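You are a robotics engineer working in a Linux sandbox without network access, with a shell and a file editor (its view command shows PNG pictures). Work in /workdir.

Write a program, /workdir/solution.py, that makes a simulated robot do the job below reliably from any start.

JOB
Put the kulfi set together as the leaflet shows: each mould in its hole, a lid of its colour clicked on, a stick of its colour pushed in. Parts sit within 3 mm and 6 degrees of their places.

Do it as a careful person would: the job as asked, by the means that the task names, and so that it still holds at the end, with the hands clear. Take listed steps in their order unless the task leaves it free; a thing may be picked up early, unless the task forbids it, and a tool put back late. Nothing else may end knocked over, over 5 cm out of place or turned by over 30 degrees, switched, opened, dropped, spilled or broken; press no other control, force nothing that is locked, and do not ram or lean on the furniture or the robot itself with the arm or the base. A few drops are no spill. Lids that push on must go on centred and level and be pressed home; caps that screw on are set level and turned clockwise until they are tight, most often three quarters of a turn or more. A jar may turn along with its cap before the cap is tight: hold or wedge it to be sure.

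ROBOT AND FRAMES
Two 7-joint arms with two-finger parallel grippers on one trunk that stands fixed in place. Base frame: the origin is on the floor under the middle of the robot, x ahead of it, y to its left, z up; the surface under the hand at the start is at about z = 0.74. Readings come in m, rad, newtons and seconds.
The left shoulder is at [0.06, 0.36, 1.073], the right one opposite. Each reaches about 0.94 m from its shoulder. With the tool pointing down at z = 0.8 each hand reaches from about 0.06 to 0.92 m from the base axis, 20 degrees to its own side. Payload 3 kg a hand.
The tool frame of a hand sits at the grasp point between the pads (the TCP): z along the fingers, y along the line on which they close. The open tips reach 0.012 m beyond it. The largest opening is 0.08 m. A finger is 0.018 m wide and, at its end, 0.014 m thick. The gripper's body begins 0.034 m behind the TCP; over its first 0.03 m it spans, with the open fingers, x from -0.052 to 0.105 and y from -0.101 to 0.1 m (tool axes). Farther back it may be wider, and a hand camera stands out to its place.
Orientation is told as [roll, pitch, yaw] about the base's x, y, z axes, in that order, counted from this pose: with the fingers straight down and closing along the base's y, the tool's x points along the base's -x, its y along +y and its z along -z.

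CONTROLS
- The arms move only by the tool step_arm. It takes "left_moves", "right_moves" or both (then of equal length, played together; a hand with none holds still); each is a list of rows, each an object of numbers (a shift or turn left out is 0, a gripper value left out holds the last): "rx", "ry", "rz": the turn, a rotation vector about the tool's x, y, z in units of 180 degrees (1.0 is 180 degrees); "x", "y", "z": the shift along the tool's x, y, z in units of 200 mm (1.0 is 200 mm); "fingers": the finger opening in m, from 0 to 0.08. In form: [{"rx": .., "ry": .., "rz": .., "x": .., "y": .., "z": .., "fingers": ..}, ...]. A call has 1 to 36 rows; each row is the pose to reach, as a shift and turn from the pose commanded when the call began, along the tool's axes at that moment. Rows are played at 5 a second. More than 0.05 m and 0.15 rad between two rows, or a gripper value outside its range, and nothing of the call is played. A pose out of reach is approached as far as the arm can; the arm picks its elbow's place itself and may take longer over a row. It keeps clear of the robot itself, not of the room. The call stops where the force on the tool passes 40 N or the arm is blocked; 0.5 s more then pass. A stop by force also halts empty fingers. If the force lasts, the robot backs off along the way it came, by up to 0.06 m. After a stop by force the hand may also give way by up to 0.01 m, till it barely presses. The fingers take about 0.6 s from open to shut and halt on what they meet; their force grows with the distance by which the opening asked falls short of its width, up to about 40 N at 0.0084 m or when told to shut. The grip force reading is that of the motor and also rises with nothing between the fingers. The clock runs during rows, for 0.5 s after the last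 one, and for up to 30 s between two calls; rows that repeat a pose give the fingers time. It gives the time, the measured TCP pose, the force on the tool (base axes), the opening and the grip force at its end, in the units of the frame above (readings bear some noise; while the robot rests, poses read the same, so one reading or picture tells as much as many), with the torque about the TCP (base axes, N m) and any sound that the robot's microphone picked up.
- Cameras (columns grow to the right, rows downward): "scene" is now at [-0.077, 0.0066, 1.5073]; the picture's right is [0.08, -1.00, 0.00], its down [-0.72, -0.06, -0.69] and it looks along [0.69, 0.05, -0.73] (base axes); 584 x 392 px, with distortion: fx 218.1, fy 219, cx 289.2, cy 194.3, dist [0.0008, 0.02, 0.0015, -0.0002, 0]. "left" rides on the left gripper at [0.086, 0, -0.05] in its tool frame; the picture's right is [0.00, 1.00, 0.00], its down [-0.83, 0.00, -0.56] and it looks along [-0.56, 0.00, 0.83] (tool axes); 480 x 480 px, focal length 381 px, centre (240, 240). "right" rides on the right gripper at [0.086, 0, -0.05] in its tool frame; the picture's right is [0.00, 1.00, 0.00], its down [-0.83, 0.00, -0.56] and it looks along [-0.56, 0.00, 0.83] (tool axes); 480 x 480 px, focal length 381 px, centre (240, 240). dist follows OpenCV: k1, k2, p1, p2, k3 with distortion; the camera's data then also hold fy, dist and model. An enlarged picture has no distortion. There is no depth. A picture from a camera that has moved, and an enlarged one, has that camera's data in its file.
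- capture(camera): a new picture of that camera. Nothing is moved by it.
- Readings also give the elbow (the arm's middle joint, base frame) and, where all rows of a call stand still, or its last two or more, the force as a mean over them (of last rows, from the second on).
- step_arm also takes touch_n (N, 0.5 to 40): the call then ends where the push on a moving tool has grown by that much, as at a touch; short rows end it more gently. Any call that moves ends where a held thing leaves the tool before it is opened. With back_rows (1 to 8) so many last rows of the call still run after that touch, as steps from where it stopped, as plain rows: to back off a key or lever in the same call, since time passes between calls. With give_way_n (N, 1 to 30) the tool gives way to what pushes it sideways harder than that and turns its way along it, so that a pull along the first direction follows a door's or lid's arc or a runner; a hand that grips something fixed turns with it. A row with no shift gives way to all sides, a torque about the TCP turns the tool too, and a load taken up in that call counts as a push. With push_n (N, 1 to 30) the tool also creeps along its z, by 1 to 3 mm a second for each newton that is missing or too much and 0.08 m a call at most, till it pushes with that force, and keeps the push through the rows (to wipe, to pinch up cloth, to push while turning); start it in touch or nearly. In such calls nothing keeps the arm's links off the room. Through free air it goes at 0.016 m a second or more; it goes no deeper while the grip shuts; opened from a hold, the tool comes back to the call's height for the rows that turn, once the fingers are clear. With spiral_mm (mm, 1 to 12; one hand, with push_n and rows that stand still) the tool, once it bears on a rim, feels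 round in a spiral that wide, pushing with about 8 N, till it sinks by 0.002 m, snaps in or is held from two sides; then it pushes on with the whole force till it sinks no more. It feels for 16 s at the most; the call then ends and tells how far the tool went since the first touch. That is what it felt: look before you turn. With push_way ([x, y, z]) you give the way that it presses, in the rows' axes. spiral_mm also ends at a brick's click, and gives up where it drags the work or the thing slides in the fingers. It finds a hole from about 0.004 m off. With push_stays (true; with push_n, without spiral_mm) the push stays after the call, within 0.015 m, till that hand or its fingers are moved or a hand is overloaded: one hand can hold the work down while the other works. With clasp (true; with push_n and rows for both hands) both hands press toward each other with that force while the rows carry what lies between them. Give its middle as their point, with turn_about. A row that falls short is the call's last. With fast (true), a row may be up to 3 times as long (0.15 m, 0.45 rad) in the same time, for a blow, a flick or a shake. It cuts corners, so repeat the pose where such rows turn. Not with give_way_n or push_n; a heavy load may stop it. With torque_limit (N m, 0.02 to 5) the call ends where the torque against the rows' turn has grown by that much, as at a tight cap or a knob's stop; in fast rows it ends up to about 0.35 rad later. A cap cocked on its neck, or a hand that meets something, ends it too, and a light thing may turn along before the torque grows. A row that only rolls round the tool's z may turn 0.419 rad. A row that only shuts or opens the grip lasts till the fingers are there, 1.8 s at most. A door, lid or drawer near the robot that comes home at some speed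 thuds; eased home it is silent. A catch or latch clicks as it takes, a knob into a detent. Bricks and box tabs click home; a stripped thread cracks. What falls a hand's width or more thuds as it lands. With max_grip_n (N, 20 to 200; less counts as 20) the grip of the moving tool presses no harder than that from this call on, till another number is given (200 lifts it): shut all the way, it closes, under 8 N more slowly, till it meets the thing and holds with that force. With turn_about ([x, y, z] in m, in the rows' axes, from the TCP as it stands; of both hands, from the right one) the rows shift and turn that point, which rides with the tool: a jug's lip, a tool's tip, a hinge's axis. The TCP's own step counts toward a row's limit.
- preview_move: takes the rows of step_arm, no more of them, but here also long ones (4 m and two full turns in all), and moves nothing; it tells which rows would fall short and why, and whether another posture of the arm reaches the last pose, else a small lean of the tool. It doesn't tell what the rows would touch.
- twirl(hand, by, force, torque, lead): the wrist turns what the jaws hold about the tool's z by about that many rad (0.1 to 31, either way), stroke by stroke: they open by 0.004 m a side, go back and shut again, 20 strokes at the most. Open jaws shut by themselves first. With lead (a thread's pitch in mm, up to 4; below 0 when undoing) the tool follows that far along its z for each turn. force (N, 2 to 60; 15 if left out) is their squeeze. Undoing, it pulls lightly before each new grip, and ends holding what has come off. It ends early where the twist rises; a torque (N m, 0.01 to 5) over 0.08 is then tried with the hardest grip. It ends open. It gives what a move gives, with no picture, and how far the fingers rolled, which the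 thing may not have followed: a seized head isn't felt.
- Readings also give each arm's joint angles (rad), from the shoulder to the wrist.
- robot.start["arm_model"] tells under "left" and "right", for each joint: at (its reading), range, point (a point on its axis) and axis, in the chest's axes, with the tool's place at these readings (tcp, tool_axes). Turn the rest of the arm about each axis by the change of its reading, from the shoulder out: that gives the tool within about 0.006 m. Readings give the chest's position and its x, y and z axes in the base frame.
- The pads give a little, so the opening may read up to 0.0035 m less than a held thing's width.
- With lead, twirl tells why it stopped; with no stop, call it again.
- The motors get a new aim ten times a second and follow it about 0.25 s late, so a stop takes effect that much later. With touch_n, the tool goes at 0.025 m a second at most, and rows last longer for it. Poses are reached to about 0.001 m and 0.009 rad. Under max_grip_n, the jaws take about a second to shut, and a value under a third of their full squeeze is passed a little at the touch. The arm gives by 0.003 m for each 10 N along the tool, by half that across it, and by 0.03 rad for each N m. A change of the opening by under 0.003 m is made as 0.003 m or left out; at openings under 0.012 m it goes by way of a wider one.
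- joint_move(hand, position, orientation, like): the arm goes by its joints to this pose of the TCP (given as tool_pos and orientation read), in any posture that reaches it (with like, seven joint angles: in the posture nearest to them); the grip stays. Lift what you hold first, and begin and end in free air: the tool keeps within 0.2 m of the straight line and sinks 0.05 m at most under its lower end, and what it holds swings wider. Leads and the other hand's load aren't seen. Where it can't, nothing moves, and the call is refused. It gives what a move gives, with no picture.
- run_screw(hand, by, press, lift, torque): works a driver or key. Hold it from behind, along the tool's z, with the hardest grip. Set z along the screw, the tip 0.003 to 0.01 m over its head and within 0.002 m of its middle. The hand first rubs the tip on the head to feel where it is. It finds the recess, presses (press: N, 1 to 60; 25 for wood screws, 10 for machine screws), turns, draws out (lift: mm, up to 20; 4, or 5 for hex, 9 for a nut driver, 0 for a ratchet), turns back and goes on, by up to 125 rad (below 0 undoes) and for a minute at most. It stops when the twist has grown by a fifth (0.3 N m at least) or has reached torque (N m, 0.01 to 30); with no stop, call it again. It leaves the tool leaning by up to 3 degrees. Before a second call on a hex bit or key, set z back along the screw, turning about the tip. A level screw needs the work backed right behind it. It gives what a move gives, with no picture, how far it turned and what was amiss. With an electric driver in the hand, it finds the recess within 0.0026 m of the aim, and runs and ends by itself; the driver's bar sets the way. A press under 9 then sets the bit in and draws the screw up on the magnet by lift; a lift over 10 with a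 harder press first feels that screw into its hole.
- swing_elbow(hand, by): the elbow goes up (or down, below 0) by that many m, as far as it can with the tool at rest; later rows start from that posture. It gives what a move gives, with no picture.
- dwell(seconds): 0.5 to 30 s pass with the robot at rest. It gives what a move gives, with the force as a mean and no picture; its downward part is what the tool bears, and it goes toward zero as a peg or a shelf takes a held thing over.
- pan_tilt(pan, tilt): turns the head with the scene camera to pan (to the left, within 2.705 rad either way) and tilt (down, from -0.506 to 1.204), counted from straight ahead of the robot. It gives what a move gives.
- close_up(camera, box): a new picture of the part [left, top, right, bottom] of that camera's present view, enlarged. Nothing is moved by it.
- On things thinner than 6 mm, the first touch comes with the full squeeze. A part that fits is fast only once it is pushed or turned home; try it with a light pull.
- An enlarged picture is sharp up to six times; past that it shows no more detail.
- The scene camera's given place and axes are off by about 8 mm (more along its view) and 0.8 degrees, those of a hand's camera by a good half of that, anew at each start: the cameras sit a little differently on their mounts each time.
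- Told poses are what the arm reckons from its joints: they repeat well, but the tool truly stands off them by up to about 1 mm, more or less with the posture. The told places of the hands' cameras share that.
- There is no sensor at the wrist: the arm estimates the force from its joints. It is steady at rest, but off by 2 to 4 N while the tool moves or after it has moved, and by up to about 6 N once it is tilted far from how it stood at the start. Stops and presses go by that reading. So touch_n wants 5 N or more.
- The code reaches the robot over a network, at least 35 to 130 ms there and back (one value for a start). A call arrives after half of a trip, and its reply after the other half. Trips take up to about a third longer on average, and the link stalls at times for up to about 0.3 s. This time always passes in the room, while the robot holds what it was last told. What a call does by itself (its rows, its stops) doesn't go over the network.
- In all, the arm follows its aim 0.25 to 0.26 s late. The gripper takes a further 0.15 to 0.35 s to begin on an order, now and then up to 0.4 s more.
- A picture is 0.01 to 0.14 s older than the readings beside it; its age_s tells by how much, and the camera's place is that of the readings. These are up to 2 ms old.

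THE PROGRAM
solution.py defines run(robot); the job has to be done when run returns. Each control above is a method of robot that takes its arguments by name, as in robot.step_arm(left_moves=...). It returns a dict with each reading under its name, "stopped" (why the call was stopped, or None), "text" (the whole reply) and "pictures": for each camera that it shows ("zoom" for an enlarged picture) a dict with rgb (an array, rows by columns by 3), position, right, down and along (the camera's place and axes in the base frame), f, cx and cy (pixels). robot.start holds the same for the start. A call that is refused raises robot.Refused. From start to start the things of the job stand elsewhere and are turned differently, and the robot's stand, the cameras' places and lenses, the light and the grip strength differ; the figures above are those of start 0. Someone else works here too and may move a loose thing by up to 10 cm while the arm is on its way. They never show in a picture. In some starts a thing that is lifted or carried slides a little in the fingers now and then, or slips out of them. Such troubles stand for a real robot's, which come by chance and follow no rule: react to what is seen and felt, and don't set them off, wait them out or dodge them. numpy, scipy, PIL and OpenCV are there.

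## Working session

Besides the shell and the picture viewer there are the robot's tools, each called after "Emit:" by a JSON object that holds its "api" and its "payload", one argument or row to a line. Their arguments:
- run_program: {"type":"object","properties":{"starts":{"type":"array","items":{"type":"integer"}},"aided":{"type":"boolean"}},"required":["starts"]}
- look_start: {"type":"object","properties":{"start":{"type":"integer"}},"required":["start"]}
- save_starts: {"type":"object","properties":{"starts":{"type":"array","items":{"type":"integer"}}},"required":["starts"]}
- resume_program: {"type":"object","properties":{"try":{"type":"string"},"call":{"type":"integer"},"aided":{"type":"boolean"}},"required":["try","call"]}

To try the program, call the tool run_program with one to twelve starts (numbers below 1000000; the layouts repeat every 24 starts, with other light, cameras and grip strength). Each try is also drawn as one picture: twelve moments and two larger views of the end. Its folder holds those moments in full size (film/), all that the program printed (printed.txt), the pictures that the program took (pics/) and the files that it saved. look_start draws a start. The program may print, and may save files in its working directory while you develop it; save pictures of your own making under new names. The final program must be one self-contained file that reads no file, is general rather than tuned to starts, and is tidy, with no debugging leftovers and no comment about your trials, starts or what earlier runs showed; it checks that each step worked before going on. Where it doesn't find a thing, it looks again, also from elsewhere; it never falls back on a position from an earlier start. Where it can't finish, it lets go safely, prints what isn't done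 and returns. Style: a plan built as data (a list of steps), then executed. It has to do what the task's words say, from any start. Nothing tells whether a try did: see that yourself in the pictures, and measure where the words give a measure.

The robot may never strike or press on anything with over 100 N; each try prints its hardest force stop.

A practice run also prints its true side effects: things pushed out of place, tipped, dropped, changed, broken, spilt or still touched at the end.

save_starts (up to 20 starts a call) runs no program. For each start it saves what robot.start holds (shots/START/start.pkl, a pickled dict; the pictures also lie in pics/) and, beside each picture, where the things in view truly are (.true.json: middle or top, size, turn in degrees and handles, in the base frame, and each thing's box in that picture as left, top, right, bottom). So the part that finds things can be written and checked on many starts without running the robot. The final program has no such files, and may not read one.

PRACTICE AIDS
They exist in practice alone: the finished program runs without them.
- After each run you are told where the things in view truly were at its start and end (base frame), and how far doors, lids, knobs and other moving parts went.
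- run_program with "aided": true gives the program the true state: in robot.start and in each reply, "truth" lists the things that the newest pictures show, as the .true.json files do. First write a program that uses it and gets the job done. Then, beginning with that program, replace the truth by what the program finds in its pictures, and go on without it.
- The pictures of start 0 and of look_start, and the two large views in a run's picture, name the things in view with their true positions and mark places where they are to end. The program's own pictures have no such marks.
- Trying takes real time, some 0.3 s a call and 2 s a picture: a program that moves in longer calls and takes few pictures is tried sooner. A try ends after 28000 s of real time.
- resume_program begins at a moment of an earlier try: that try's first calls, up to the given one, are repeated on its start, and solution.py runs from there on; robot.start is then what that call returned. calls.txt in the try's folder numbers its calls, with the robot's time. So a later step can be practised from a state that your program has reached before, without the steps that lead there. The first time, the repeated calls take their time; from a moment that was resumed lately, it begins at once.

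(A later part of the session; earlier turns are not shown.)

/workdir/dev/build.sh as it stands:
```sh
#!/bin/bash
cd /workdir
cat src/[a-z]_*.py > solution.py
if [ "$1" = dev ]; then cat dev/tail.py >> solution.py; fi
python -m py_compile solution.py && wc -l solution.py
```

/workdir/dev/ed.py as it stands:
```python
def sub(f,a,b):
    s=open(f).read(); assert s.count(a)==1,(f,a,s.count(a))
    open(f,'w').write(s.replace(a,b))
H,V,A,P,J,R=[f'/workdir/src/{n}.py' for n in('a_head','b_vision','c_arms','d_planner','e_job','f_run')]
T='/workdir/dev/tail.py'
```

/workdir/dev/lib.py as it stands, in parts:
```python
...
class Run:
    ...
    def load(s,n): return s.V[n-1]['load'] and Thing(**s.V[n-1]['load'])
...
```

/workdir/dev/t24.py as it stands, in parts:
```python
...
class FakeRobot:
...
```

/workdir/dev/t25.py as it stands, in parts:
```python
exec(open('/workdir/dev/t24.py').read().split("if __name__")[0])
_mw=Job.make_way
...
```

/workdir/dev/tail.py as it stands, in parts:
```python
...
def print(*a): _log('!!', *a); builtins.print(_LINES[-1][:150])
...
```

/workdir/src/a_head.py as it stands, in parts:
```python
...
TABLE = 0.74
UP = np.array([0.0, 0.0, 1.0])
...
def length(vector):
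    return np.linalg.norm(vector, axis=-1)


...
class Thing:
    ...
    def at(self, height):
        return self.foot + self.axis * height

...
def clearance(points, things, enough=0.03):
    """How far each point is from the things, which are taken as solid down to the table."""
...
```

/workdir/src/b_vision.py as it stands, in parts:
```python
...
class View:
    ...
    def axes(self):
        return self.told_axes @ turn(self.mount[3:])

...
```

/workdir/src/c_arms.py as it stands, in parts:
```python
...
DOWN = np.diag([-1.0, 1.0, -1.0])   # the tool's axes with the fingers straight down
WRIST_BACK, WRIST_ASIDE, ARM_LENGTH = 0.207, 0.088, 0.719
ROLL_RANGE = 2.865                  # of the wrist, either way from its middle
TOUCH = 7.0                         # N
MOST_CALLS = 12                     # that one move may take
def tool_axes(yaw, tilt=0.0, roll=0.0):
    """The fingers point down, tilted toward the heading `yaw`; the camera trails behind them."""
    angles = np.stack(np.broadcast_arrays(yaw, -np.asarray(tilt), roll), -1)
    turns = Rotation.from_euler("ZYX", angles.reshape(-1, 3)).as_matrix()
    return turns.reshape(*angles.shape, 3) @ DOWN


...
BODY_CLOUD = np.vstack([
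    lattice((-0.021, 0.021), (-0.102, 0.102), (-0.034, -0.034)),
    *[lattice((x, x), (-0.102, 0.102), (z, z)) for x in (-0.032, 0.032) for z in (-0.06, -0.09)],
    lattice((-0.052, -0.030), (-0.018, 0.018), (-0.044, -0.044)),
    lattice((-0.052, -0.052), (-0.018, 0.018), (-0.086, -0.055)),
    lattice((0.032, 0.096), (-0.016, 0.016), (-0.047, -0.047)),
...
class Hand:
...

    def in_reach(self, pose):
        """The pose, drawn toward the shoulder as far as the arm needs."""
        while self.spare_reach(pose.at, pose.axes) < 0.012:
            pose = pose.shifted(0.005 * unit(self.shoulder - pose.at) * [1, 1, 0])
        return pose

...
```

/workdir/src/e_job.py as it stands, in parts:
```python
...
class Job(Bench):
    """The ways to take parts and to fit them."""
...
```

```bash
cd /workdir; cat > dev/t42.py <<'E'
import pickle,numpy as np
from scipy.spatial.transform import Rotation as Ro
M,D=pickle.load(open('/workdir/runs/028_start16/wrist.pkl','rb'))
np.set_printoptions(precision=3,suppress=True,linewidth=200)
def fk(side,q):
    m=M[side]; P=np.array(m['point'],float); A=np.array(m['axis'],float); tcp=np.array(m['tcp'],float); T=np.array(m['tool_axes'],float)
    for i in range(7):
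        R=Ro.from_rotvec(A[i]*(q[i]-m['at'][i])).as_matrix(); c=P[i].copy()
        P[i+1:]=(P[i+1:]-c)@R.T+c; A[i+1:]=A[i+1:]@R.T; tcp=R@(tcp-c)+c; T=T@R.T
    return P+[0,0,1.073],A,tcp+[0,0,1.073],T
unit=lambda v:v/np.linalg.norm(v)
if __name__=='__main__':
  for d in D:
    P,A,tcp,T=fk(d['side'],d['joints'])
    al=d['axes'][:,2]; sh=P[0]
    kn=d['at']-0.207*al
    out=unit((kn-sh)*[1,1,0]); lf=np.cross([0,0,1],out); F=np.array([out,lf,[0,0,1]])
    print(d['side'][0],'r %.2f z %.2f'%(np.linalg.norm((d['at']-sh)[:2]),d['at'][2]),'along',F@al,'wrist-kn',F@(P[5]-kn)/.088,'hinge',F@A[5],'elbow',F@(P[3]-sh),'q',np.round(d['joints'],1),'%.4f'%np.linalg.norm(tcp-d['at']))
E
python dev/t42.py
```

```text
l r 0.63 z 0.97 along [-0.468 -0.338 -0.816] wrist-kn [-0.856 -0.055  0.514] hinge [-0.216  0.94  -0.265] elbow [ 0.262 -0.029  0.193] q [-0.1  0.7 -0.3  1.3  0.5  1.7 -2.7] 0.0003
l r 0.58 z 0.97 along [-0.232  0.486 -0.842] wrist-kn [-0.917  0.159  0.347] hinge [0.315 0.857 0.408] elbow [0.181 0.01  0.271] q [ 0.7  0.3  0.1  1.9 -0.6  1.2 -0.9] 0.0011
l r 0.81 z 0.97 along [ 0.545  0.297 -0.784] wrist-kn [-0.827  0.327 -0.454] hinge [0.114 0.9   0.421] elbow [ 0.268 -0.028  0.184] q [ 0.8  0.7 -0.3  1.5 -0.3  0.3  0.7] 0.0010
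l r 0.51 z 0.97 along [-0.727  0.074 -0.682] wrist-kn [-0.682 -0.147  0.716] hinge [-0.05   0.986  0.16 ] elbow [ 0.231 -0.046  0.226] q [ 0.1  0.6 -0.4  1.6  0.1  1.8 -0.2] 0.0004
l r 0.66 z 0.97 along [ 0.34   0.412 -0.845] wrist-kn [-0.881  0.452 -0.145] hinge [0.322 0.794 0.515] elbow [ 0.18  -0.024  0.272] q [ 0.5  0.3 -0.5  2.  -0.6  0.5  1.3] 0.0014
l r 0.50 z 0.97 along [-0.782 -0.111 -0.614] wrist-kn [-0.615 -0.018  0.788] hinge [-0.099  0.994 -0.053] elbow [ 0.238 -0.018  0.223] q [ 0.5  0.6 -0.2  1.6  0.2  1.9  0.1] 0.0003
l r 0.66 z 0.97 along [-0.482 -0.241 -0.842] wrist-kn [-0.861 -0.016  0.508] hinge [-0.137  0.971 -0.198] elbow [ 0.295 -0.018  0.138] q [ 0.   0.9 -0.3  1.   0.4  1.8  0.4] 0.0009
l r 0.49 z 0.97 along [ 0.101  0.311 -0.945] wrist-kn [-0.943  0.331  0.01 ] hinge [0.316 0.891 0.328] elbow [0.063 0.012 0.32 ] q [ 0.4 -0.1 -0.4  2.5 -0.5  0.7  1.6] 0.0004
l r 0.51 z 0.97 along [ 0.016  0.766 -0.643] wrist-kn [-0.766  0.417  0.483] hinge [0.64  0.485 0.596] elbow [ 0.1   -0.     0.311] q [ 0.8  0.1 -0.5  2.4 -1.1  1.  -0.9] 0.0006
l r 0.53 z 0.97 along [-0.345 -0.627 -0.698] wrist-kn [-0.776 -0.229  0.593] hinge [-0.533  0.743 -0.404] elbow [ 0.172 -0.087  0.264] q [ 0.6  0.4 -0.9  2.   0.9  1.6  0.6] 0.0006
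l r 0.65 z 0.97 along [-0.105 -0.362 -0.926] wrist-kn [-0.891 -0.369  0.249] hinge [-0.435  0.854 -0.284] elbow [ 0.215 -0.11   0.22 ] q [ 0.6  0.7 -0.9  1.7  0.9  1.3  0.8] 0.0008
l r 0.68 z 0.97 along [ 0.113  0.601 -0.791] wrist-kn [-0.963  0.262  0.066] hinge [0.244 0.755 0.609] elbow [ 0.219 -0.054  0.236] q [ 1.1  0.5 -0.6  1.8 -0.5  0.8 -1.5] 0.0005
l r 0.53 z 0.97 along [-0.332  0.625 -0.707] wrist-kn [-0.886  0.056  0.462] hinge [0.315 0.78  0.541] elbow [ 0.164 -0.048  0.278] q [ 1.3  0.3 -0.7  2.  -0.5  1.2 -0.9] 0.0012
l r 0.62 z 0.97 along [ 0.062 -0.288 -0.956] wrist-kn [-0.908 -0.422  0.06 ] hinge [-0.412  0.865 -0.286] elbow [ 0.17  -0.085  0.265] q [ 0.7  0.4 -0.8  1.9  0.7  1.  -1.8] 0.0010
r r 0.80 z 0.97 along [ 0.184 -0.267 -0.946] wrist-kn [-0.947 -0.308 -0.096] hinge [-0.268  0.912 -0.31 ] elbow [ 0.288 -0.058  0.142] q [ 0.4  0.9  0.5  1.1 -0.8  1.1 -1.9] 0.0003
r r 0.73 z 0.97 along [ 0.115 -0.549 -0.828] wrist-kn [-0.943 -0.327  0.079] hinge [-0.317  0.769 -0.555] elbow [ 0.246 -0.01   0.214] q [ 0.7  0.6 -0.   1.5 -0.7  1.   1.7] 0.0004
r r 0.53 z 0.97 along [ 0.059 -0.39  -0.919] wrist-kn [-0.944 -0.325  0.076] hinge [-0.322  0.865 -0.385] elbow [ 0.1   -0.004  0.311] q [ 0.   0.1 -0.2  2.3 -0.6  0.8 -1.4] 0.0002
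r r 0.51 z 0.97 along [ 0.347 -0.366 -0.863] wrist-kn [-0.781 -0.621 -0.053] hinge [-0.516  0.694 -0.502] elbow [ 0.059 -0.006  0.321] q [ 0.3 -0.1  0.1  2.5 -0.9  0.4 -1.7] 0.0003
r r 0.59 z 0.97 along [ 0.351 -0.401 -0.846] wrist-kn [-0.763 -0.636 -0.019] hinge [-0.535  0.657 -0.531] elbow [ 0.125 -0.025  0.301] q [ 0.5  0.1  0.2  2.3 -1.   0.5 -1.6] 0.0006
r r 0.50 z 0.97 along [-0.217  0.676 -0.705] wrist-kn [-0.832  0.255  0.493] hinge [0.506 0.696 0.51 ] elbow [0.121 0.012 0.303] q [ 0.1  0.1 -0.2  2.2  0.8  1.2  0.8] 0.0006
r r 0.61 z 0.97 along [-0.341  0.032 -0.939] wrist-kn [-0.933  0.038  0.339] hinge [0.047 0.999 0.017] elbow [0.221 0.012 0.24 ] q [-0.1  0.5 -0.1  1.6  0.1  1.4 -3.1] 0.0003
r r 0.68 z 0.97 along [ 0.742 -0.365 -0.562] wrist-kn [ 0.038 -0.815  0.572] hinge [-0.669 -0.445 -0.595] elbow [ 0.19  -0.006  0.266] q [ 0.1  0.4 -0.2  2.  -2.1  0.2 -0.8] 0.0004
r r 0.60 z 0.97 along [-0.553  0.617 -0.56 ] wrist-kn [-0.734 -0.045  0.681] hinge [0.392 0.785 0.479] elbow [0.266 0.035 0.187] q [-0.1  0.7 -0.3  1.4  0.8  1.9  0.6] 0.0007
r r 0.56 z 0.97 along [-0.722  0.257 -0.642] wrist-kn [-0.659 -0.001  0.734] hinge [0.194 0.966 0.171] elbow [0.268 0.028 0.185] q [ 0.   0.7 -0.3  1.3  0.4  2.   0.2] 0.0012
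r r 0.45 z 0.97 along [-0.22   0.473 -0.853] wrist-kn [-0.911  0.211  0.343] hinge [0.343 0.856 0.386] elbow [0.078 0.001 0.317] q [ 0.4 -0.  -0.6  2.4  0.6  1.1 -2.3] 0.0007
r r 0.48 z 0.97 along [ 0.092  0.561 -0.822] wrist-kn [-0.864  0.444  0.207] hinge [0.484 0.697 0.529] elbow [ 0.058 -0.013  0.321] q [ 0.3 -0.1 -0.6  2.5  0.8  0.7 -1.9] 0.0002
r r 0.78 z 0.97 along [ 0.121 -0.561 -0.819] wrist-kn [-0.927 -0.348  0.096] hinge [-0.343  0.751 -0.564] elbow [ 0.283 -0.054  0.154] q [ 0.4  0.8  0.4  1.2 -1.   1.2  1.7] 0.0006
r r 0.69 z 0.97 along [ 0.778  0.164 -0.607] wrist-kn [-0.002 -0.962 -0.263] hinge [-0.627  0.207 -0.751] elbow [ 0.189 -0.221  0.149] q [-0.9  1.   1.2  1.9 -2.1  0.4 -1.9] 0.0005
l r 0.72 z 0.97 along [ 0.552  0.642 -0.533] wrist-kn [-0.515  0.763  0.392] hinge [0.655 0.061 0.753] elbow [0.207 0.103 0.231] q [ 0.3  0.6  0.7  1.9 -1.8  0.9 -1.1] 0.0005
l r 0.83 z 0.97 along [ 0.233 -0.303 -0.924] wrist-kn [-0.965  0.036 -0.265] hinge [ 0.113  0.952 -0.285] elbow [0.306 0.043 0.105] q [ 0.2  1.   0.6  1.  -0.2  1.  -0.8] 0.0010
l r 0.52 z 0.97 along [-0.093  0.553 -0.828] wrist-kn [-0.897  0.322  0.312] hinge [0.436 0.771 0.465] elbow [0.116 0.017 0.305] q [ 0.1  0.1  0.3  2.2 -0.8  1.  -1. ] 0.0004
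l r 0.52 z 0.97 along [ 0.008 -0.518 -0.856] wrist-kn [-0.9   -0.369  0.221] hinge [-0.43   0.77  -0.471] elbow [ 0.097 -0.009  0.312] q [ 0.   0.  -0.1  2.3  0.7  0.9 -2. ] 0.0005
l r 0.59 z 0.97 along [-0.8   -0.144 -0.582] wrist-kn [-0.6    0.145  0.793] hinge [-0.024  0.978 -0.209] elbow [0.309 0.014 0.106] q [0.1 1.  0.2 0.8 0.1 2.2 0.3] 0.0010
l r 0.50 z 0.97 along [ 0.177  0.359 -0.916] wrist-kn [-0.91   0.42  -0.008] hinge [0.374 0.837 0.4  ] elbow [0.06  0.005 0.321] q [-0.2 -0.1  0.   2.5 -0.6  0.6  1.6] 0.0007
l r 0.59 z 0.97 along [-0.366  0.311 -0.877] wrist-kn [-0.924  0.022  0.391] hinge [0.138 0.95  0.28 ] elbow [ 0.212 -0.009  0.248] q [-0.   0.5 -0.1  1.7 -0.3  1.4 -0.6] 0.0007
l r 0.68 z 0.97 along [ 0.591  0.293 -0.752] wrist-kn [-0.489  0.868 -0.047] hinge [0.641 0.394 0.658] elbow [0.184 0.037 0.268] q [ 0.4  0.4  0.1  2.  -1.3  0.2 -1.6] 0.0004
l r 0.59 z 0.97 along [-0.181  0.288 -0.94 ] wrist-kn [-0.955  0.152  0.23 ] hinge [0.211 0.945 0.249] elbow [0.183 0.019 0.27 ] q [ 0.3  0.3  0.2  1.9 -0.4  1.2 -0.8] 0.0003
l r 0.52 z 0.97 along [-0.557 -0.44  -0.705] wrist-kn [-0.785  0.009  0.61 ] hinge [-0.264  0.898 -0.352] elbow [ 0.203 -0.002  0.256] q [ 0.2  0.4 -0.   1.8  0.5  1.6  0.5] 0.0005
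l r 0.72 z 0.97 along [ 0.512 -0.125 -0.85 ] wrist-kn [-0.842 -0.257 -0.475] hinge [-0.159  0.958 -0.237] elbow [0.211 0.002 0.249] q [ 0.2  0.4  0.1  1.9  0.3  0.2 -0.5] 0.0005
l r 0.50 z 0.97 along [-0.221  0.313 -0.924] wrist-kn [-0.951  0.144  0.27 ] hinge [0.216 0.94  0.266] elbow [0.114 0.004 0.306] q [ 0.2  0.1  0.   2.2 -0.4  1.1 -0.8] 0.0005
l r 0.64 z 0.97 along [ 0.667 -0.101 -0.738] wrist-kn [-0.734 -0.246 -0.629] hinge [-0.126  0.962 -0.244] elbow [0.169 0.032 0.278] q [-0.6  0.3  0.5  2.3  0.2 -0.2 -3.5] 0.0011
l r 0.76 z 0.97 along [ 0.292 -0.518 -0.804] wrist-kn [-0.95  -0.071 -0.302] hinge [ 0.095  0.852 -0.515] elbow [0.257 0.106 0.171] q [-0.3  0.8  0.9  1.6 -0.1  0.6 -1. ] 0.0004
r r 0.69 z 0.97 along [ 0.051 -0.52  -0.853] wrist-kn [-0.919 -0.362  0.16 ] hinge [-0.393  0.775 -0.495] elbow [ 0.226 -0.047  0.231] q [-0.1  0.5  0.3  1.6 -0.8  1.1 -1.2] 0.0005
r r 0.66 z 0.97 along [-0.417  0.302 -0.857] wrist-kn [-0.907 -0.184  0.377] hinge [-0.057  0.933  0.355] elbow [ 0.276 -0.058  0.164] q [-0.4  0.8  0.6  1.2 -0.   1.6 -2.4] 0.0010
r r 0.54 z 0.97 along [ 0.666  0.069 -0.743] wrist-kn [-0.72   0.322 -0.617] hinge [0.199 0.943 0.266] elbow [ 0.108 -0.036  0.306] q [ 2.1 -0.2 -2.   2.6  0.3 -0.3 -3.6] 0.0006
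r r 0.59 z 0.97 along [ 0.087 -0.471 -0.878] wrist-kn [-0.825 -0.522  0.201] hinge [-0.554  0.709 -0.436] elbow [ 0.144 -0.107  0.273] q [-0.5  0.4  1.1  2.1 -1.1  1.1  2. ] 0.0004
r r 0.55 z 0.97 along [-0.02   0.547 -0.837] wrist-kn [-0.913  0.326  0.233] hinge [0.408 0.769 0.492] elbow [ 0.127 -0.     0.301] q [ 0.   0.1  0.2  2.2  0.7  0.9 -2. ] 0.0007
r r 0.78 z 0.97 along [-0.054  0.434 -0.9  ] wrist-kn [-0.998 -0.013  0.039] hinge [0.011 0.902 0.433] elbow [ 0.311 -0.018  0.1  ] q [0.5 1.  0.3 0.8 0.2 1.4 1.5] 0.0016
r r 0.76 z 0.97 along [ 0.181 -0.42  -0.889] wrist-kn [-0.951 -0.308 -0.053] hinge [-0.252  0.854 -0.455] elbow [ 0.262 -0.02   0.193] q [ 0.6  0.7  0.1  1.4 -0.6  0.9  1.5] 0.0008
r r 0.62 z 0.97 along [ 0.32  -0.481 -0.816] wrist-kn [-0.764 -0.639  0.08 ] hinge [-0.566  0.594 -0.572] elbow [ 0.15  -0.041  0.287] q [ 0.1  0.2  0.4  2.1 -1.1  0.6 -1.4] 0.0007
r r 0.74 z 0.97 along [-0.085 -0.38  -0.921] wrist-kn [-0.968 -0.184  0.172] hinge [-0.24   0.905 -0.351] elbow [ 0.278 -0.038  0.168] q [ 0.2  0.8  0.4  1.2 -0.7  1.4 -1.1] 0.0009
r r 0.71 z 0.97 along [-0.193  0.49  -0.85 ] wrist-kn [-0.974 -0.144  0.138] hinge [-0.055  0.859  0.508] elbow [ 0.278 -0.076  0.154] q [-0.1  0.9  0.7  1.3 -0.   1.3 -1.8] 0.0002
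r r 0.67 z 0.97 along [-0.077  0.387 -0.919] wrist-kn [-0.995 -0.004  0.081] hinge [0.036 0.921 0.387] elbow [ 0.23  -0.053  0.225] q [-0.7  0.6  0.5  1.6  0.1  1.1 -1.8] 0.0005
r r 0.78 z 0.97 along [ 0.319  0.48  -0.817] wrist-kn [-0.948  0.127 -0.301] hinge [-0.03   0.867  0.497] elbow [ 0.267 -0.079  0.17 ] q [ 0.2  0.8  0.7  1.5  0.   0.6 -1. ] 0.0011
r r 0.71 z 0.97 along [-0.06   0.766 -0.64 ] wrist-kn [-0.935  0.167  0.294] hinge [0.334 0.62  0.71 ] elbow [ 0.26  -0.035  0.194] q [0.3 0.7 0.4 1.5 0.7 1.1 1.2] 0.0008
r r 0.75 z 0.97 along [ 0.506 -0.046 -0.861] wrist-kn [-0.84  -0.251 -0.483] hinge [-0.188  0.969 -0.161] elbow [ 0.229 -0.027  0.232] q [ 0.3  0.5  0.2  1.8 -0.3  0.3  0.3] 0.0006
l r 0.79 z 0.97 along [ 0.541  0.272 -0.796] wrist-kn [-0.713  0.64  -0.259] hinge [0.444 0.712 0.543] elbow [0.255 0.066 0.193] q [ 0.1  0.7  0.4  1.5 -1.   0.5 -2. ] 0.0010
l r 0.68 z 0.97 along [ 0.196  0.316 -0.928] wrist-kn [-0.944  0.32  -0.082] hinge [0.269 0.893 0.362] elbow [0.205 0.018 0.254] q [ 0.4  0.4  0.1  1.8 -0.5  0.7  1.3] 0.0011
l r 0.75 z 0.97 along [ 0.329  0.15  -0.932] wrist-kn [-0.914  0.308 -0.278] hinge [0.245 0.94  0.237] elbow [0.237 0.041 0.221] q [ 0.6  0.6  0.3  1.6 -0.5  0.6  0.7] 0.0006
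l r 0.52 z 0.97 along [-0.305 -0.545 -0.781] wrist-kn [-0.869 -0.169  0.459] hinge [-0.376  0.822 -0.427] elbow [ 0.151 -0.013  0.289] q [-0.1  0.2 -0.1  2.1  0.6  1.3  0.8] 0.0008
l r 0.73 z 0.97 along [-0.063  0.487 -0.871] wrist-kn [-0.972  0.16   0.176] hinge [0.22  0.858 0.464] elbow [0.268 0.01  0.186] q [ 0.1  0.7  0.   1.3 -0.6  1.2 -1.2] 0.0017
l r 0.66 z 0.97 along [ 0.472 -0.133 -0.871] wrist-kn [-0.864 -0.248 -0.432] hinge [-0.16   0.959 -0.234] elbow [0.176 0.007 0.275] q [ 0.   0.3  0.2  2.1  0.3  0.2 -0.5] 0.0005
l r 0.71 z 0.97 along [-0.086  0.561 -0.823] wrist-kn [-0.954  0.206  0.238] hinge [0.295 0.804 0.517] elbow [0.261 0.019 0.196] q [ 0.6  0.7  0.1  1.4 -0.7  1.3  2. ] 0.0008
l r 0.69 z 0.97 along [-0.319 -0.31  -0.896] wrist-kn [-0.946  0.062  0.321] hinge [-0.041  0.949 -0.314] elbow [0.279 0.022 0.169] q [-0.3  0.8  0.2  1.2  0.2  1.5 -2.4] 0.0005
l r 0.72 z 0.97 along [ 0.571 -0.284 -0.771] wrist-kn [-0.772 -0.487 -0.392] hinge [-0.27   0.821 -0.503] elbow [0.213 0.036 0.245] q [ 0.2  0.5  0.5  2.   0.5  0.1 -0.9] 0.0011
l r 0.74 z 0.97 along [-0.213 -0.4   -0.892] wrist-kn [-0.977  0.147  0.17 ] hinge [ 0.061  0.905 -0.42 ] elbow [0.301 0.046 0.119] q [ 0.5  1.   0.6  1.  -0.   1.5 -2. ] 0.0005
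l r 0.69 z 0.97 along [ 0.539  0.443 -0.717] wrist-kn [-0.566  0.825  0.076] hinge [0.622 0.366 0.692] elbow [0.194 0.021 0.262] q [ 0.1  0.4 -0.1  2.  -1.3  0.4 -1.5] 0.0006
l r 0.71 z 0.97 along [-0.149 -0.36  -0.921] wrist-kn [-0.984 -0.013  0.173] hinge [-0.079  0.933 -0.352] elbow [0.265 0.02  0.189] q [-0.1  0.7  0.2  1.3  0.2  1.3 -2. ] 0.0011
l r 0.77 z 0.97 along [ 0.122  0.445 -0.887] wrist-kn [-0.995  0.066 -0.097] hinge [0.006 0.894 0.449] elbow [ 0.274 -0.051  0.17 ] q [ 0.3  0.8 -0.5  1.3 -0.1  0.9  1.3] 0.0009
l r 0.78 z 0.97 along [ 0.539  0.06  -0.84 ] wrist-kn [-0.839  0.085 -0.534] hinge [0.051 0.993 0.101] elbow [ 0.251 -0.002  0.209] q [ 0.4  0.6 -0.   1.6 -0.1  0.3  0.2] 0.0015
r r 0.68 z 0.97 along [-0.338  0.4   -0.852] wrist-kn [-0.929  0.022  0.371] hinge [0.171 0.917 0.362] elbow [0.275 0.007 0.177] q [ 0.7  0.7 -0.1  1.2  0.4  1.6 -2.4] 0.0011
r r 0.51 z 0.97 along [ 0.062 -0.49  -0.869] wrist-kn [-0.896 -0.404  0.163] hinge [-0.433  0.772 -0.466] elbow [ 0.083 -0.008  0.316] q [-0.7  0.   0.6  2.4 -0.8  0.8  1.9] 0.0006
r r 0.77 z 0.97 along [ 0.301 -0.323 -0.897] wrist-kn [-0.87  -0.485 -0.122] hinge [-0.401  0.811 -0.425] elbow [ 0.252 -0.082  0.192] q [-0.4  0.7  0.6  1.5 -0.9  0.9  1.3] 0.0009
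r r 0.46 z 0.97 along [-0.407  0.046 -0.912] wrist-kn [-0.699 -0.652  0.284] hinge [-0.585  0.754  0.3  ] elbow [ 0.146 -0.253  0.146] q [-1.4  1.1  1.6  2.1 -0.8  1.7 -2.3] 0.0005
r r 0.51 z 0.97 along [ 0.486  0.023 -0.874] wrist-kn [-0.834  0.303 -0.459] hinge [0.259 0.951 0.169] elbow [0.065 0.018 0.32 ] q [-0.1 -0.1  0.7  2.6  0.4  0.1 -0.4] 0.0005
r r 0.48 z 0.97 along [-0.533  0.615 -0.581] wrist-kn [-0.761 -0.067  0.627] hinge [0.357 0.785 0.507] elbow [ 0.172 -0.04   0.275] q [-0.6  0.3  0.5  2.   0.6  1.5  0.7] 0.0006
r r 0.49 z 0.97 along [-0.524 -0.305 -0.795] wrist-kn [-0.793 -0.158  0.581] hinge [-0.301  0.94  -0.162] elbow [ 0.167 -0.059  0.275] q [-0.5  0.4  0.7  1.9 -0.5  1.6 -0.3] 0.0005
r r 0.69 z 0.97 along [-0.144  0.519 -0.842] wrist-kn [-0.994 -0.064  0.129] hinge [0.009 0.852 0.524] elbow [ 0.253 -0.079  0.191] q [-0.7  0.7  0.7  1.5  0.1  1.2 -1.8] 0.0007
r r 0.70 z 0.97 along [-0.44   0.33  -0.835] wrist-kn [-0.894 -0.212  0.385] hinge [-0.059  0.918  0.393] elbow [ 0.314 -0.029  0.086] q [ 0.5  1.1  0.6  0.7 -0.1  1.8  0.8] 0.0010
r r 0.54 z 0.97 along [-0.28   0.341 -0.897] wrist-kn [-0.955 -0.027  0.289] hinge [0.074 0.94  0.334] elbow [ 0.16  -0.051  0.28 ] q [-0.7  0.3  0.7  2.   0.2  1.2 -2.3] 0.0002
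r r 0.57 z 0.97 along [ 0.173 -0.662 -0.729] wrist-kn [-0.741 -0.573  0.35 ] hinge [-0.654  0.476 -0.588] elbow [ 0.129 -0.071  0.292] q [-0.6  0.3  0.9  2.2 -1.3  1.  -1. ] 0.0006
r r 0.52 z 0.97 along [-0.068  0.627 -0.776] wrist-kn [-0.883  0.318  0.329] hinge [0.446 0.716 0.538] elbow [ 0.12  -0.013  0.303] q [-0.5  0.1  0.6  2.3  0.8  1.   1. ] 0.0008
r r 0.69 z 0.97 along [-0.012  0.718 -0.696] wrist-kn [-0.979  0.14   0.154] hinge [0.207 0.683 0.701] elbow [ 0.241 -0.085  0.204] q [-0.1  0.7  0.8  1.7  0.4  0.9  1.4] 0.0005
r r 0.61 z 0.97 along [ 0.124 -0.53  -0.839] wrist-kn [-0.861 -0.471  0.176] hinge [-0.493  0.7   -0.517] elbow [ 0.16  -0.044  0.281] q [-0.1  0.3  0.4  2.  -0.9  0.9  1.9] 0.0008
l r 0.64 z 0.97 along [ 0.167  0.619 -0.767] wrist-kn [-0.956 -0.086 -0.278] hinge [-0.236  0.78   0.58 ] elbow [ 0.192 -0.189  0.185] q [-1.3 -0.9  1.9  2.1  0.3  0.6  1.1] 0.0002
l r 0.70 z 0.97 along [-0.314 -0.219 -0.924] wrist-kn [-0.952  0.105  0.294] hinge [ 0.029  0.97  -0.24 ] elbow [0.293 0.027 0.142] q [ 0.6  0.9  0.3  1.  -0.   1.6 -2.5] 0.0006
l r 0.55 z 0.97 along [-0.598  0.343 -0.724] wrist-kn [-0.792 -0.14   0.59 ] hinge [0.099 0.928 0.359] elbow [ 0.231 -0.041  0.227] q [ 0.4  0.6 -0.4  1.6 -0.2  1.7 -0.5] 0.0004
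l r 0.46 z 0.97 along [-0.06  -0.579 -0.813] wrist-kn [-0.894 -0.338  0.295] hinge [-0.447  0.743 -0.497] elbow [0.063 0.009 0.32 ] q [ 0.7 -0.1 -0.6  2.5  0.8  0.9 -2.1] 0.0009
l r 0.76 z 0.97 along [ 0.371  0.47  -0.801] wrist-kn [-0.918  0.276 -0.267] hinge [0.099 0.837 0.539] elbow [ 0.251 -0.062  0.199] q [ 0.6  0.7 -0.6  1.6 -0.3  0.5 -2. ] 0.0005
l r 0.77 z 0.97 along [ 0.534  0.33  -0.778] wrist-kn [-0.835  0.043 -0.564] hinge [-0.147  0.943  0.299] elbow [ 0.247 -0.09   0.194] q [ 1.4  0.7 -0.7  1.7  0.2  0.2  0.5] 0.0013
l r 0.67 z 0.97 along [-0.471 -0.086 -0.878] wrist-kn [-0.88  -0.02   0.478] hinge [-0.054  0.996 -0.067] elbow [ 0.3   -0.008  0.129] q [ 0.3  0.9 -0.1  0.9  0.2  1.8 -3. ] 0.0004
l r 0.65 z 0.97 along [-0.094  0.441 -0.892] wrist-kn [-0.979  0.087  0.152] hinge [0.148 0.893 0.425] elbow [ 0.216 -0.033  0.243] q [ 0.7  0.5 -0.4  1.7 -0.3  1.1 -1.2] 0.0007
l r 0.69 z 0.97 along [-0.441 -0.258 -0.86 ] wrist-kn [-0.896  0.092  0.427] hinge [-0.038  0.962 -0.27 ] elbow [0.304 0.01  0.118] q [ 0.6  0.9  0.1  0.8  0.2  1.8 -2.6] 0.0007
l r 0.66 z 0.97 along [-0.115 -0.57  -0.814] wrist-kn [-0.906 -0.274  0.318] hinge [-0.406  0.776 -0.483] elbow [ 0.223 -0.048  0.233] q [ 0.6  0.5 -0.4  1.7  0.8  1.3  1. ] 0.0006
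l r 0.73 z 0.97 along [-0.017  0.568 -0.823] wrist-kn [-0.996  0.014  0.032] hinge [0.026 0.824 0.566] elbow [ 0.266 -0.073  0.174] q [ 1.   0.8 -0.7  1.4 -0.2  1.   1.6] 0.0002
l r 0.61 z 0.97 along [-0.608  0.515 -0.604] wrist-kn [-0.766 -0.177  0.62 ] hinge [0.207 0.838 0.504] elbow [ 0.274 -0.025  0.175] q [ 0.9  0.8 -0.2  1.3 -0.5  1.8 -0.7] 0.0002
l r 0.58 z 0.97 along [ 0.474 -0.007 -0.88 ] wrist-kn [-0.815 -0.38  -0.434] hinge [-0.337  0.923 -0.188] elbow [ 0.118 -0.044  0.301] q [ 0.7  0.2 -0.8  2.4  0.5  0.2 -3.6] 0.0007
l r 0.86 z 0.97 along [ 0.411 -0.122 -0.903] wrist-kn [-0.887 -0.287 -0.358] hinge [-0.206  0.953 -0.224] elbow [ 0.304 -0.045  0.111] q [ 0.8  1.  -0.4  1.   0.6  0.8 -0.6] 0.0013
r r 0.71 z 0.97 along [ 0.002 -0.771 -0.636] wrist-kn [-0.867 -0.324  0.386] hinge [-0.497  0.552 -0.67 ] elbow [ 0.247 -0.041  0.21 ] q [ 0.6  0.6  0.3  1.6 -1.1  1.3 -1. ] 0.0005
r r 0.74 z 0.97 along [ 0.261 -0.22  -0.94 ] wrist-kn [-0.912 -0.359 -0.165] hinge [-0.303  0.906 -0.297] elbow [ 0.236 -0.054  0.22 ] q [ 0.2  0.6  0.4  1.6 -0.6  0.8 -2.1] 0.0007
r r 0.76 z 0.97 along [ 0.284 -0.271 -0.92 ] wrist-kn [-0.923 -0.345 -0.174] hinge [-0.268  0.899 -0.346] elbow [ 0.249 -0.037  0.209] q [ 0.   0.6  0.2  1.5 -0.6  0.8 -2.1] 0.0011
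r r 0.67 z 0.97 along [-0.083  0.573 -0.815] wrist-kn [-0.982  0.086  0.167] hinge [0.172 0.813 0.556] elbow [ 0.234 -0.052  0.222] q [-0.   0.6  0.5  1.6  0.4  1.1 -1.9] 0.0006
r r 0.78 z 0.97 along [ 0.797  0.189 -0.574] wrist-kn [-0.45  -0.437 -0.772] hinge [-0.401  0.877 -0.266] elbow [ 0.26  -0.049  0.191] q [ 0.3  0.7  0.2  1.8 -0.7 -0.3 -2.8] 0.0008
r r 0.64 z 0.97 along [ 0.204 -0.285 -0.937] wrist-kn [-0.943 -0.293 -0.108] hinge [-0.245  0.912 -0.33 ] elbow [ 0.172 -0.007  0.278] q [ 0.7  0.3 -0.   2.  -0.4  0.7  1.3] 0.0011
r r 0.68 z 0.97 along [-0.202  0.543 -0.815] wrist-kn [-0.928  0.167  0.334] hinge [0.315 0.824 0.471] elbow [0.254 0.031 0.203] q [ 0.   0.6 -0.2  1.4  0.7  1.4  1. ] 0.0005
r r 0.68 z 0.97 along [ 0.34   0.182 -0.923] wrist-kn [-0.932  0.193 -0.313] hinge [0.119 0.965 0.234] elbow [ 0.195 -0.01   0.262] q [ 0.6  0.4  0.2  1.9  0.2  0.5 -0.6] 0.0005
r r 0.69 z 0.97 along [-0.098  0.575 -0.812] wrist-kn [-0.957  0.184  0.251] hinge [0.291 0.797 0.53 ] elbow [0.242 0.    0.219] q [ 0.1  0.6  0.1  1.6  0.6  1.2 -2. ] 0.0009
r r 0.53 z 0.97 along [ 0.04  -0.618 -0.785] wrist-kn [-0.843 -0.444  0.304] hinge [-0.534  0.651 -0.539] elbow [ 0.105 -0.017  0.309] q [-0.3  0.1  0.3  2.3 -0.9  0.9  2.1] 0.0003
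r r 0.66 z 0.97 along [-0.176  0.523 -0.834] wrist-kn [-0.901  0.263  0.354] hinge [0.395 0.814 0.427] elbow [0.232 0.064 0.22 ] q [ 1.   0.6 -0.5  1.6  0.9  1.4 -2.3] 0.0009
r r 0.57 z 0.97 along [ 0.159 -0.362 -0.918] wrist-kn [-0.941 -0.316 -0.036] hinge [-0.279  0.876 -0.394] elbow [0.122 0.012 0.303] q [ 1.1  0.1 -0.5  2.2 -0.5  0.6  1.5] 0.0004
```

```bash
cd /workdir; cat > dev/t43.py <<'E'
exec(open('/workdir/dev/t42.py').read().split("if __name__")[0])
rows=[]
for d in D:
    P,A,tcp,T=fk(d['side'],d['joints']); al=d['axes'][:,2]; sh=P[0]; kn=d['at']-0.207*al
    rows.append((al,sh,kn,P[5],A[5],P[3],A[4]*(-1 if d['side']=='left' else 1)))
up=np.array([0,0,1.])
def elbow(sh,w):
    v=w-sh; L=min(np.linalg.norm(v),0.719); u=unit(v); n=unit(up-(up@u)*u)
    a=(0.327**2-0.393**2+L*L)/(2*L); return sh+a*u+np.sqrt(max(0,.327**2-a*a))*n
for k in (0,0.1,0.2,0.3,0.4,0.5):
    E=[];F=[]
    for al,sh,kn,w,h,el,fa in rows:
        v=unit((sh-kn)*[1,1,0])+k*up; dd=unit(v-(v@al)*al); ww=kn+0.088*dd
        E.append(np.linalg.norm(ww-w))
    print(k,np.percentile(E,[50,80,90,95,100]))
for k in (0.3,0.5,0.7,1):
    E=[];F=[]
    for al,sh,kn,w,h,el,fa in rows:
        v=sh-kn; ww=kn+0.088*unit(v-(v@al)*al); e=elbow(sh,ww)
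        v=(1-k)*sh+k*e-kn; ww=kn+0.088*unit(v-(v@al)*al); e=elbow(sh,ww)
        E.append(np.linalg.norm(ww-w)); F.append(np.linalg.norm(e-el))
    print('el',k,np.percentile(E,[50,80,90,95,100]),np.percentile(F,[50,80,90,95,100]))
E
python dev/t43.py; grep -n "blocked\|PICK" runs/026_start36/log.txt | head -40 | cut -c1-250; grep -n "blocked" -B3 runs/026_start40/log.txt | cut -c1-250; cat dev/t41.py
```

```text
0 [0.025 0.041 0.052 0.062 0.127]
0.1 [0.022 0.036 0.047 0.063 0.127]
0.2 [0.019 0.033 0.043 0.06  0.131]
0.3 [0.016 0.03  0.039 0.053 0.135]
0.4 [0.015 0.026 0.035 0.045 0.142]
0.5 [0.013 0.025 0.032 0.047 0.15 ]
el 0.3 [0.026 0.038 0.051 0.064 0.128] [0.032 0.059 0.086 0.105 0.3  ]
el 0.5 [0.022 0.034 0.045 0.059 0.134] [0.033 0.059 0.084 0.105 0.3  ]
el 0.7 [0.019 0.03  0.038 0.048 0.144] [0.033 0.058 0.082 0.105 0.3  ]
el 1 [0.013 0.021 0.029 0.04  0.172] [0.032 0.058 0.083 0.106 0.301]
6:[84s p24] PICK purple lid left cost 0.14 w 50 at [618.8 140.6 740. ] lean 0 yaw -150 tilt -10
19:[164s p33] PICK green mould left cost 0.02 w 42 at [683.9 355.  740. ] lean 0 yaw -50 tilt 5
31:[200s p40] PICK yellow mould left cost 0.00 w 42 at [520.4 355.5 740. ] lean 0 yaw -50 tilt -0
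43:[232s p47] PICK red mould left cost 0.00 w 42 at [794.7 294.  740. ] lean 0 yaw -50 tilt -0
55:[261s p54] PICK purple mould left cost 0.00 w 42 at [766.1 491.5 740. ] lean 0 yaw -30 tilt -0
67:[294s p61] PICK pink mould left cost 0.00 w 42 at [628.1 236.7 740. ] lean 0 yaw -60 tilt -0
79:[323s p68] PICK blue mould left cost 0.00 w 42 at [656. 456. 740.] lean 0 yaw -40 tilt -0
91:[354s p75] PICK green lid right cost 0.00 w 50 at [ 548.7 -150.3  740. ] lean 0 yaw 70 tilt -0
103:[393s p82] PICK yellow lid right cost 0.00 w 50 at [ 551.2 -284.2  740. ] lean 0 yaw 50 tilt -0
119:[434s p91] PICK red lid right cost 0.18 w 50 at [ 639.5 -153.5  740. ] lean 0 yaw 80 tilt 10
131:[466s p98] PICK purple lid left cost 0.00 w 50 at [572.8 620.8 739.7] lean 0 yaw -20 tilt -0
143:[506s p105] PICK pink lid right cost 0.67 w 50 at [577.3 -27.1 740. ] lean 0 yaw -10 tilt 15
155:[546s p112] PICK blue lid right cost 2.40 w 50 at [894.3 -87.2 740. ] lean 0 yaw -160 tilt -35
158:[559s p114]    stop stopped in row 1 (right hand): the arm was blocked (forearm on something outside); the commanded pose is now the measured one 7.0 heard None z 0.7785 F [1.2, 1.5, -0.9] gap 0.0638
162:[601s p126] PICK blue lid right cost 2.36 w 50 at [893.9 -87.4 740.9] lean 0 yaw -160 tilt -35
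165:[623s p128]    stop stopped in row 1 (right hand): the arm was blocked (forearm on something outside); the commanded pose is now the measured one 7.0 heard None z 0.7765 F [2.1, -0.1, 2.9] gap 0.0638
169:[664s p140] PICK blue lid right cost 2.37 w 50 at [894.  -87.3 740.8] lean 0 yaw -160 tilt -35
172:[687s p142]    stop stopped in row 1 (right hand): the arm was blocked (forearm on something outside); the commanded pose is now the measured one 7.0 heard None z 0.7850 F [1.5, 1.0, -2.1] gap 0.0638
177:[729s p154] PICK blue lid right cost 2.37 w 50 at [894.  -87.3 740.5] lean 0 yaw -160 tilt -35
180:[751s p156]    stop stopped in row 1 (right hand): the arm was blocked (forearm on something outside); the commanded pose is now the measured one 7.0 heard None z 0.7740 F [2.0, 1.0, 0.3] gap 0.0638
184:[793s p168] PICK blue lid right cost 2.37 w 50 at [894.  -87.3 740.7] lean 0 yaw -160 tilt -35
187:[816s p170]    stop stopped in row 1 (right hand): the arm was blocked (forearm on something outside); the commanded pose is now the measured one 7.0 heard None z 0.7727 F [1.3, 1.2, -1.6] gap 0.0638
192:[863s p182] PICK blue lid right cost 2.38 w 50 at [894.  -87.2 740.8] lean 0 yaw -160 tilt -35
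196:[887s p184]    stop stopped in row 1 (right hand): the arm was blocked (forearm on something outside); the commanded pose is now the measured one 7.0 heard None z 0.7720 F [1.5, -0.2, 1.9] gap 0.0638
200:[927s p196] PICK blue lid right cost 2.35 w 50 at [893.8 -87.4 740.7] lean 0 yaw -160 tilt -35
203:[949s p198]    stop stopped in row 1 (right hand): the arm was blocked (forearm on something outside); the commanded pose is now the measured one 7.0 heard None z 0.7734 F [2.5, -1.1, -0.7] gap 0.0638
207:[991s p210] PICK blue lid right cost 2.38 w 50 at [894.1 -87.2 740.4] lean 0 yaw -160 tilt -35
210:[1015s p212]    stop stopped in row 1 (right hand): the arm was blocked (forearm on something outside); the commanded pose is now the measured one 7.0 heard None z 0.7732 F [3.1, 2.0, 0.2] gap 0.0638
215:[1063s p224] PICK blue lid right cost 2.35 w 50 at [893.8 -87.3 740.8] lean 0 yaw -160 tilt -35
219:[1086s p226]    stop stopped in row 1 (right hand): the arm was blocked (forearm on something outside); the commanded pose is now the measured one 7.0 heard None z 0.7721 F [3.7, 1.5, 1.3] gap 0.0638
223:[1126s p238] PICK blue lid right cost 2.35 w 50 at [893.8 -87.3 740.8] lean 0 yaw -160 tilt -35
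226:[1148s p240]    stop stopped in row 1 (right hand): the arm was blocked (forearm on something outside); the commanded pose is now the measured one 7.0 heard None z 0.7748 F [3.2, 1.6, -1.8] gap 0.0638
131-[672s p147]    load sup 0.76 moved 2.4 foot [-4.7  0.2  4. ] axis [32.  -0.7] err[ 0.3 -2.3 -0.3]
132-[672s p147]  PUT cost 8.51 [753.8 291.5 764.9] lean 90 yaw -110 tilt -56
133-[679s p148]    load sup 0.88 moved 1.7 foot [-4.  -0.   2.4] axis [29.8 -0.8] err[-1.  -2.  -1.4]
134:[686s p148]    stop stopped in row 3 (left hand): the arm was blocked (forearm on something outside); the commanded pose is now the measured one 7.0 heard None z 0.8151 F [0.6, -1.6, -2.8] gap 0.0481
exec(open('/workdir/dev/lib.py').read())
ims=[]
for s in (20,0,5,9):
    S=pickle.load(open(f'/workdir/shots/{s}/start.pkl','rb')); p=S['pictures']['scene']
    R_=np.array([p[k] for k in('right','down','along')]); K=5
    im=cv2.resize(p['rgb'][...,::-1],None,fx=K,fy=K,interpolation=cv2.INTER_CUBIC).copy()
    def pr(P):
        l=(np.atleast_2d(P)-p['position'])@R_.T
        return (cv2.projectPoints(l,np.zeros(3),np.zeros(3),np.array([[p['f'],0,p['cx']],[0,p['fy'],p['cy']],[0,0,1]]),np.array(p['dist'],float))[0][:,0])*K
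    ch=np.array(S['chest position'])
    for side in('left','right'):
        m=S['arm_model'][side]
        if s==20: print(side,m['axis'])
        J=[dict(point=a,axis=b) for a,b in zip(m['point'],m['axis'])]; W=ch+J[5]['point']; a6=np.array(J[5]['axis']); a5=np.array(J[4]['axis'])
        for j in J: cv2.circle(im,tuple(np.int32(pr(ch+j['point'])[0])),4,(0,0,255),-1)
        for off,col in((0.125,(0,255,0)),(-0.125,(255,0,0)),(0,(0,255,255))):
            c=circle(0.05,0)@swing(UP,a6).T+W+a6*off
            cv2.polylines(im,[np.int32(pr(c))],True,col,1)
    ims.append(im[:800,400:2500])
cv2.imwrite('/workdir/dev/v.png',cv2.resize(np.vstack(ims[:3]),None,fx=.75,fy=.75,interpolation=cv2.INTER_AREA))
```

```bash
cd /workdir; cp -r src dev/src_v6; python - <<'E'
exec(open('/workdir/dev/ed.py').read())
sub(A,'''WRIST_BACK, WRIST_ASIDE, ARM_LENGTH = 0.207, 0.088, 0.719
''','''WRIST_BACK, WRIST_ASIDE, ARM_LENGTH = 0.207, 0.088, 0.719
WRIST_RADIUS = 0.066                # of its housing, with some to spare
''')
sub(A,'''    def in_reach(self, pose):''','''    def wrist(self, at, axes):
        """Points along the wrist's hinge, whose housing stands out toward the other arm."""
        along = axes[..., 2]
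        knuckle = at - WRIST_BACK * along
        hinge = unit(np.cross(along, unit((self.shoulder - knuckle) * [1, 1, 0]) + 0.5 * UP))
        middle = knuckle + WRIST_ASIDE * np.cross(hinge, along)
        return np.stack([middle - self.sign * inward * hinge for inward in (-0.01, 0.035, 0.08)], -2)

    def room(self, at, axes, things):
        """How far the gripper's body and the wrist are from the things and from the table."""
        body = at[..., None, :] + BODY_CLOUD @ np.swapaxes(axes, -1, -2)
        least = [np.minimum(clearance(points, things, radius + 0.03), points[..., 2] - TABLE).min(-1) - radius
                 for points, radius in ((body, 0.002), (self.wrist(at, axes), WRIST_RADIUS))]
        return np.minimum(*least)

    def in_reach(self, pose):''')
E
dev/build.sh dev; cat > dev/t44.py <<'E'
exec(open('/workdir/dev/t24.py').read().split('seen={}')[0])
exec(open('/workdir/dev/t42.py').read().split("unit=lambda")[0].replace('M,D=','MM,D=').replace('M[side]','MM[side]'))
j=Job(FakeRobot())
E=[]
for d in D:
    P,A_,tcp,T=fk(d['side'],d['joints']); h=j.hands[d['side']=='right']
    w=h.wrist(d['at'],d['axes']); tr=np.array([P[5]-h.sign*i*A_[5] for i in(-.01,.035,.08)])
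    E.append(w-tr)
E=np.array(E); print(np.percentile(length(E),[50,90],axis=0),np.percentile(E[...,2],[5,10,50,90,95],axis=0))
for run,n,hand,at,yaw,tilt in(('026_start36',114,1,[.894,-.087,.7785],-160,-35),('026_start40',148,0,[.754,.2915,.815],-110,-56)):
    r=Run(run); things=r.things(n); h=j.hands[hand]; ax=tool_axes(np.radians(yaw),np.radians(tilt))
    things=[t for t in things if length((t.foot-at)[:2])>0.01]
    for dz in(0,0.01,0.02,0.03):
        w=h.wrist(np.array(at)+dz*UP,ax)
        print(run,dz,w.round(3).tolist(),clearance(w,things,0.2),h.room(np.array(at)+dz*UP,ax,things))
E
python dev/t44.py
```

```text
1889 solution.py
[[0.013 0.014 0.018]
 [0.033 0.035 0.044]] [[-0.019 -0.02  -0.019]
 [-0.014 -0.012 -0.014]
 [-0.002 -0.002 -0.002]
 [ 0.009  0.008  0.007]
 [ 0.013  0.012  0.014]]Traceback (most recent call last):
  File "/workdir/dev/t44.py", line 12, in <module>
    things=[t for t in things if length((t.foot-at)[:2])>0.01]
                                         ^^^^^^
AttributeError: 'str' object has no attribute 'foot'
```

```bash
cd /workdir; cat dev/lib.py
```

```text
import sys,pickle,time,glob,json,os
exec(''.join(open(f).read() for f in sorted(glob.glob('/workdir/src/[a-z]_*.py'))))
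np.set_printoptions(precision=2,suppress=True,linewidth=170)
class Run:
    def __init__(s,name):
        s.dir=glob.glob(f'/workdir/runs/{name}*')[0]
        s.V=pickle.load(open(s.dir+'/views.pkl','rb'))
        s.files=[f for f in sorted(glob.glob(s.dir+'/pics/*.png'),key=lambda f:int(os.path.basename(f).split('_')[0])) if not os.path.basename(f).startswith('000_')]
    def view(s,n,mount=None):
        e=s.V[n-1]; f=s.files[n-1]; p=json.load(open(f[:-3]+'json')); p['rgb']=cv2.imread(f)[...,::-1]
        return View(p,(e['mount'].copy() if mount is None else mount),e['gap'],list(s.things(n).values()),s.load(n))
    def mounts(s): return {e['side']:e['mount'].copy() for e in s.V}
    def things(s,n): return {t.name:t for t in (Thing(**d) for d in s.V[n-1]['things'])}
    def load(s,n): return s.V[n-1]['load'] and Thing(**s.V[n-1]['load'])
    def truth(s,n): return s.V[n-1]['truth']
def overlay(v,things,scale=1,reach=0.001,tag=''):
    im=cv2.resize(np.uint8(np.clip(v.rgb*110,0,255))[...,::-1],None,fx=scale,fy=scale,interpolation=cv2.INTER_CUBIC).copy()
    for t in things:
        if t.kind in('rack','leaflet'): continue
        P,n,o,ok=find_edges(t,v,reach)
        if len(P)==0: continue
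        for p,k in zip(v.project(P),ok):
            cv2.circle(im,tuple(np.int32(np.round((p+0.5)*scale-0.5))),1,(255,255,0) if k else (0,0,255),-1)
    im=im[::-1,::-1].copy(); cv2.putText(im,str(tag),(5,im.shape[0]-8),0,0.6,(0,255,255),1)
    return im
def sheet(ims,n=3,name='v'):
    ims=list(ims)
    while len(ims)%n: ims.append(np.zeros_like(ims[0]))
    cv2.imwrite(f'/workdir/dev/{name}.png',np.vstack([np.hstack(ims[i:i+n]) for i in range(0,len(ims),n)]))
```

```bash
cd /workdir; sed -i 's/things=r.things(n);/things=list(r.things(n).values());/' dev/t44.py; python dev/t44.py
```

```text
[[0.013 0.014 0.018]
 [0.033 0.035 0.044]] [[-0.019 -0.02  -0.019]
 [-0.014 -0.012 -0.014]
 [-0.002 -0.002 -0.002]
 [ 0.009  0.008  0.007]
 [ 0.013  0.012  0.014]]
026_start36 0 [[0.716, -0.156, 0.897], [0.703, -0.113, 0.899], [0.69, -0.07, 0.901]] [0.07  0.061 0.063] -0.004858494329276375
026_start36 0.01 [[0.716, -0.156, 0.907], [0.703, -0.113, 0.909], [0.69, -0.07, 0.911]] [0.078 0.071 0.073] 0.005141505670723634
026_start36 0.02 [[0.716, -0.156, 0.917], [0.703, -0.113, 0.919], [0.69, -0.07, 0.921]] [0.087 0.081 0.083] 0.015141505670723643
026_start36 0.03 [[0.716, -0.156, 0.927], [0.703, -0.113, 0.929], [0.69, -0.07, 0.931]] [0.096 0.091 0.093] 0.02514150567072365
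026_start40 0 [[0.631, 0.179, 0.966], [0.607, 0.163, 0.932], [0.582, 0.147, 0.897]] [0.132 0.095 0.062] -0.0041243449571510896
026_start40 0.01 [[0.631, 0.179, 0.976], [0.607, 0.163, 0.942], [0.582, 0.147, 0.907]] [0.142 0.105 0.072] 0.0056448866302069856
026_start40 0.02 [[0.631, 0.179, 0.986], [0.607, 0.163, 0.952], [0.582, 0.147, 0.917]] [0.152 0.115 0.081] 0.015470134856453932
026_start40 0.03 [[0.631, 0.179, 0.996], [0.607, 0.163, 0.962], [0.582, 0.147, 0.927]] [0.161 0.125 0.091] 0.025333323419233847
```

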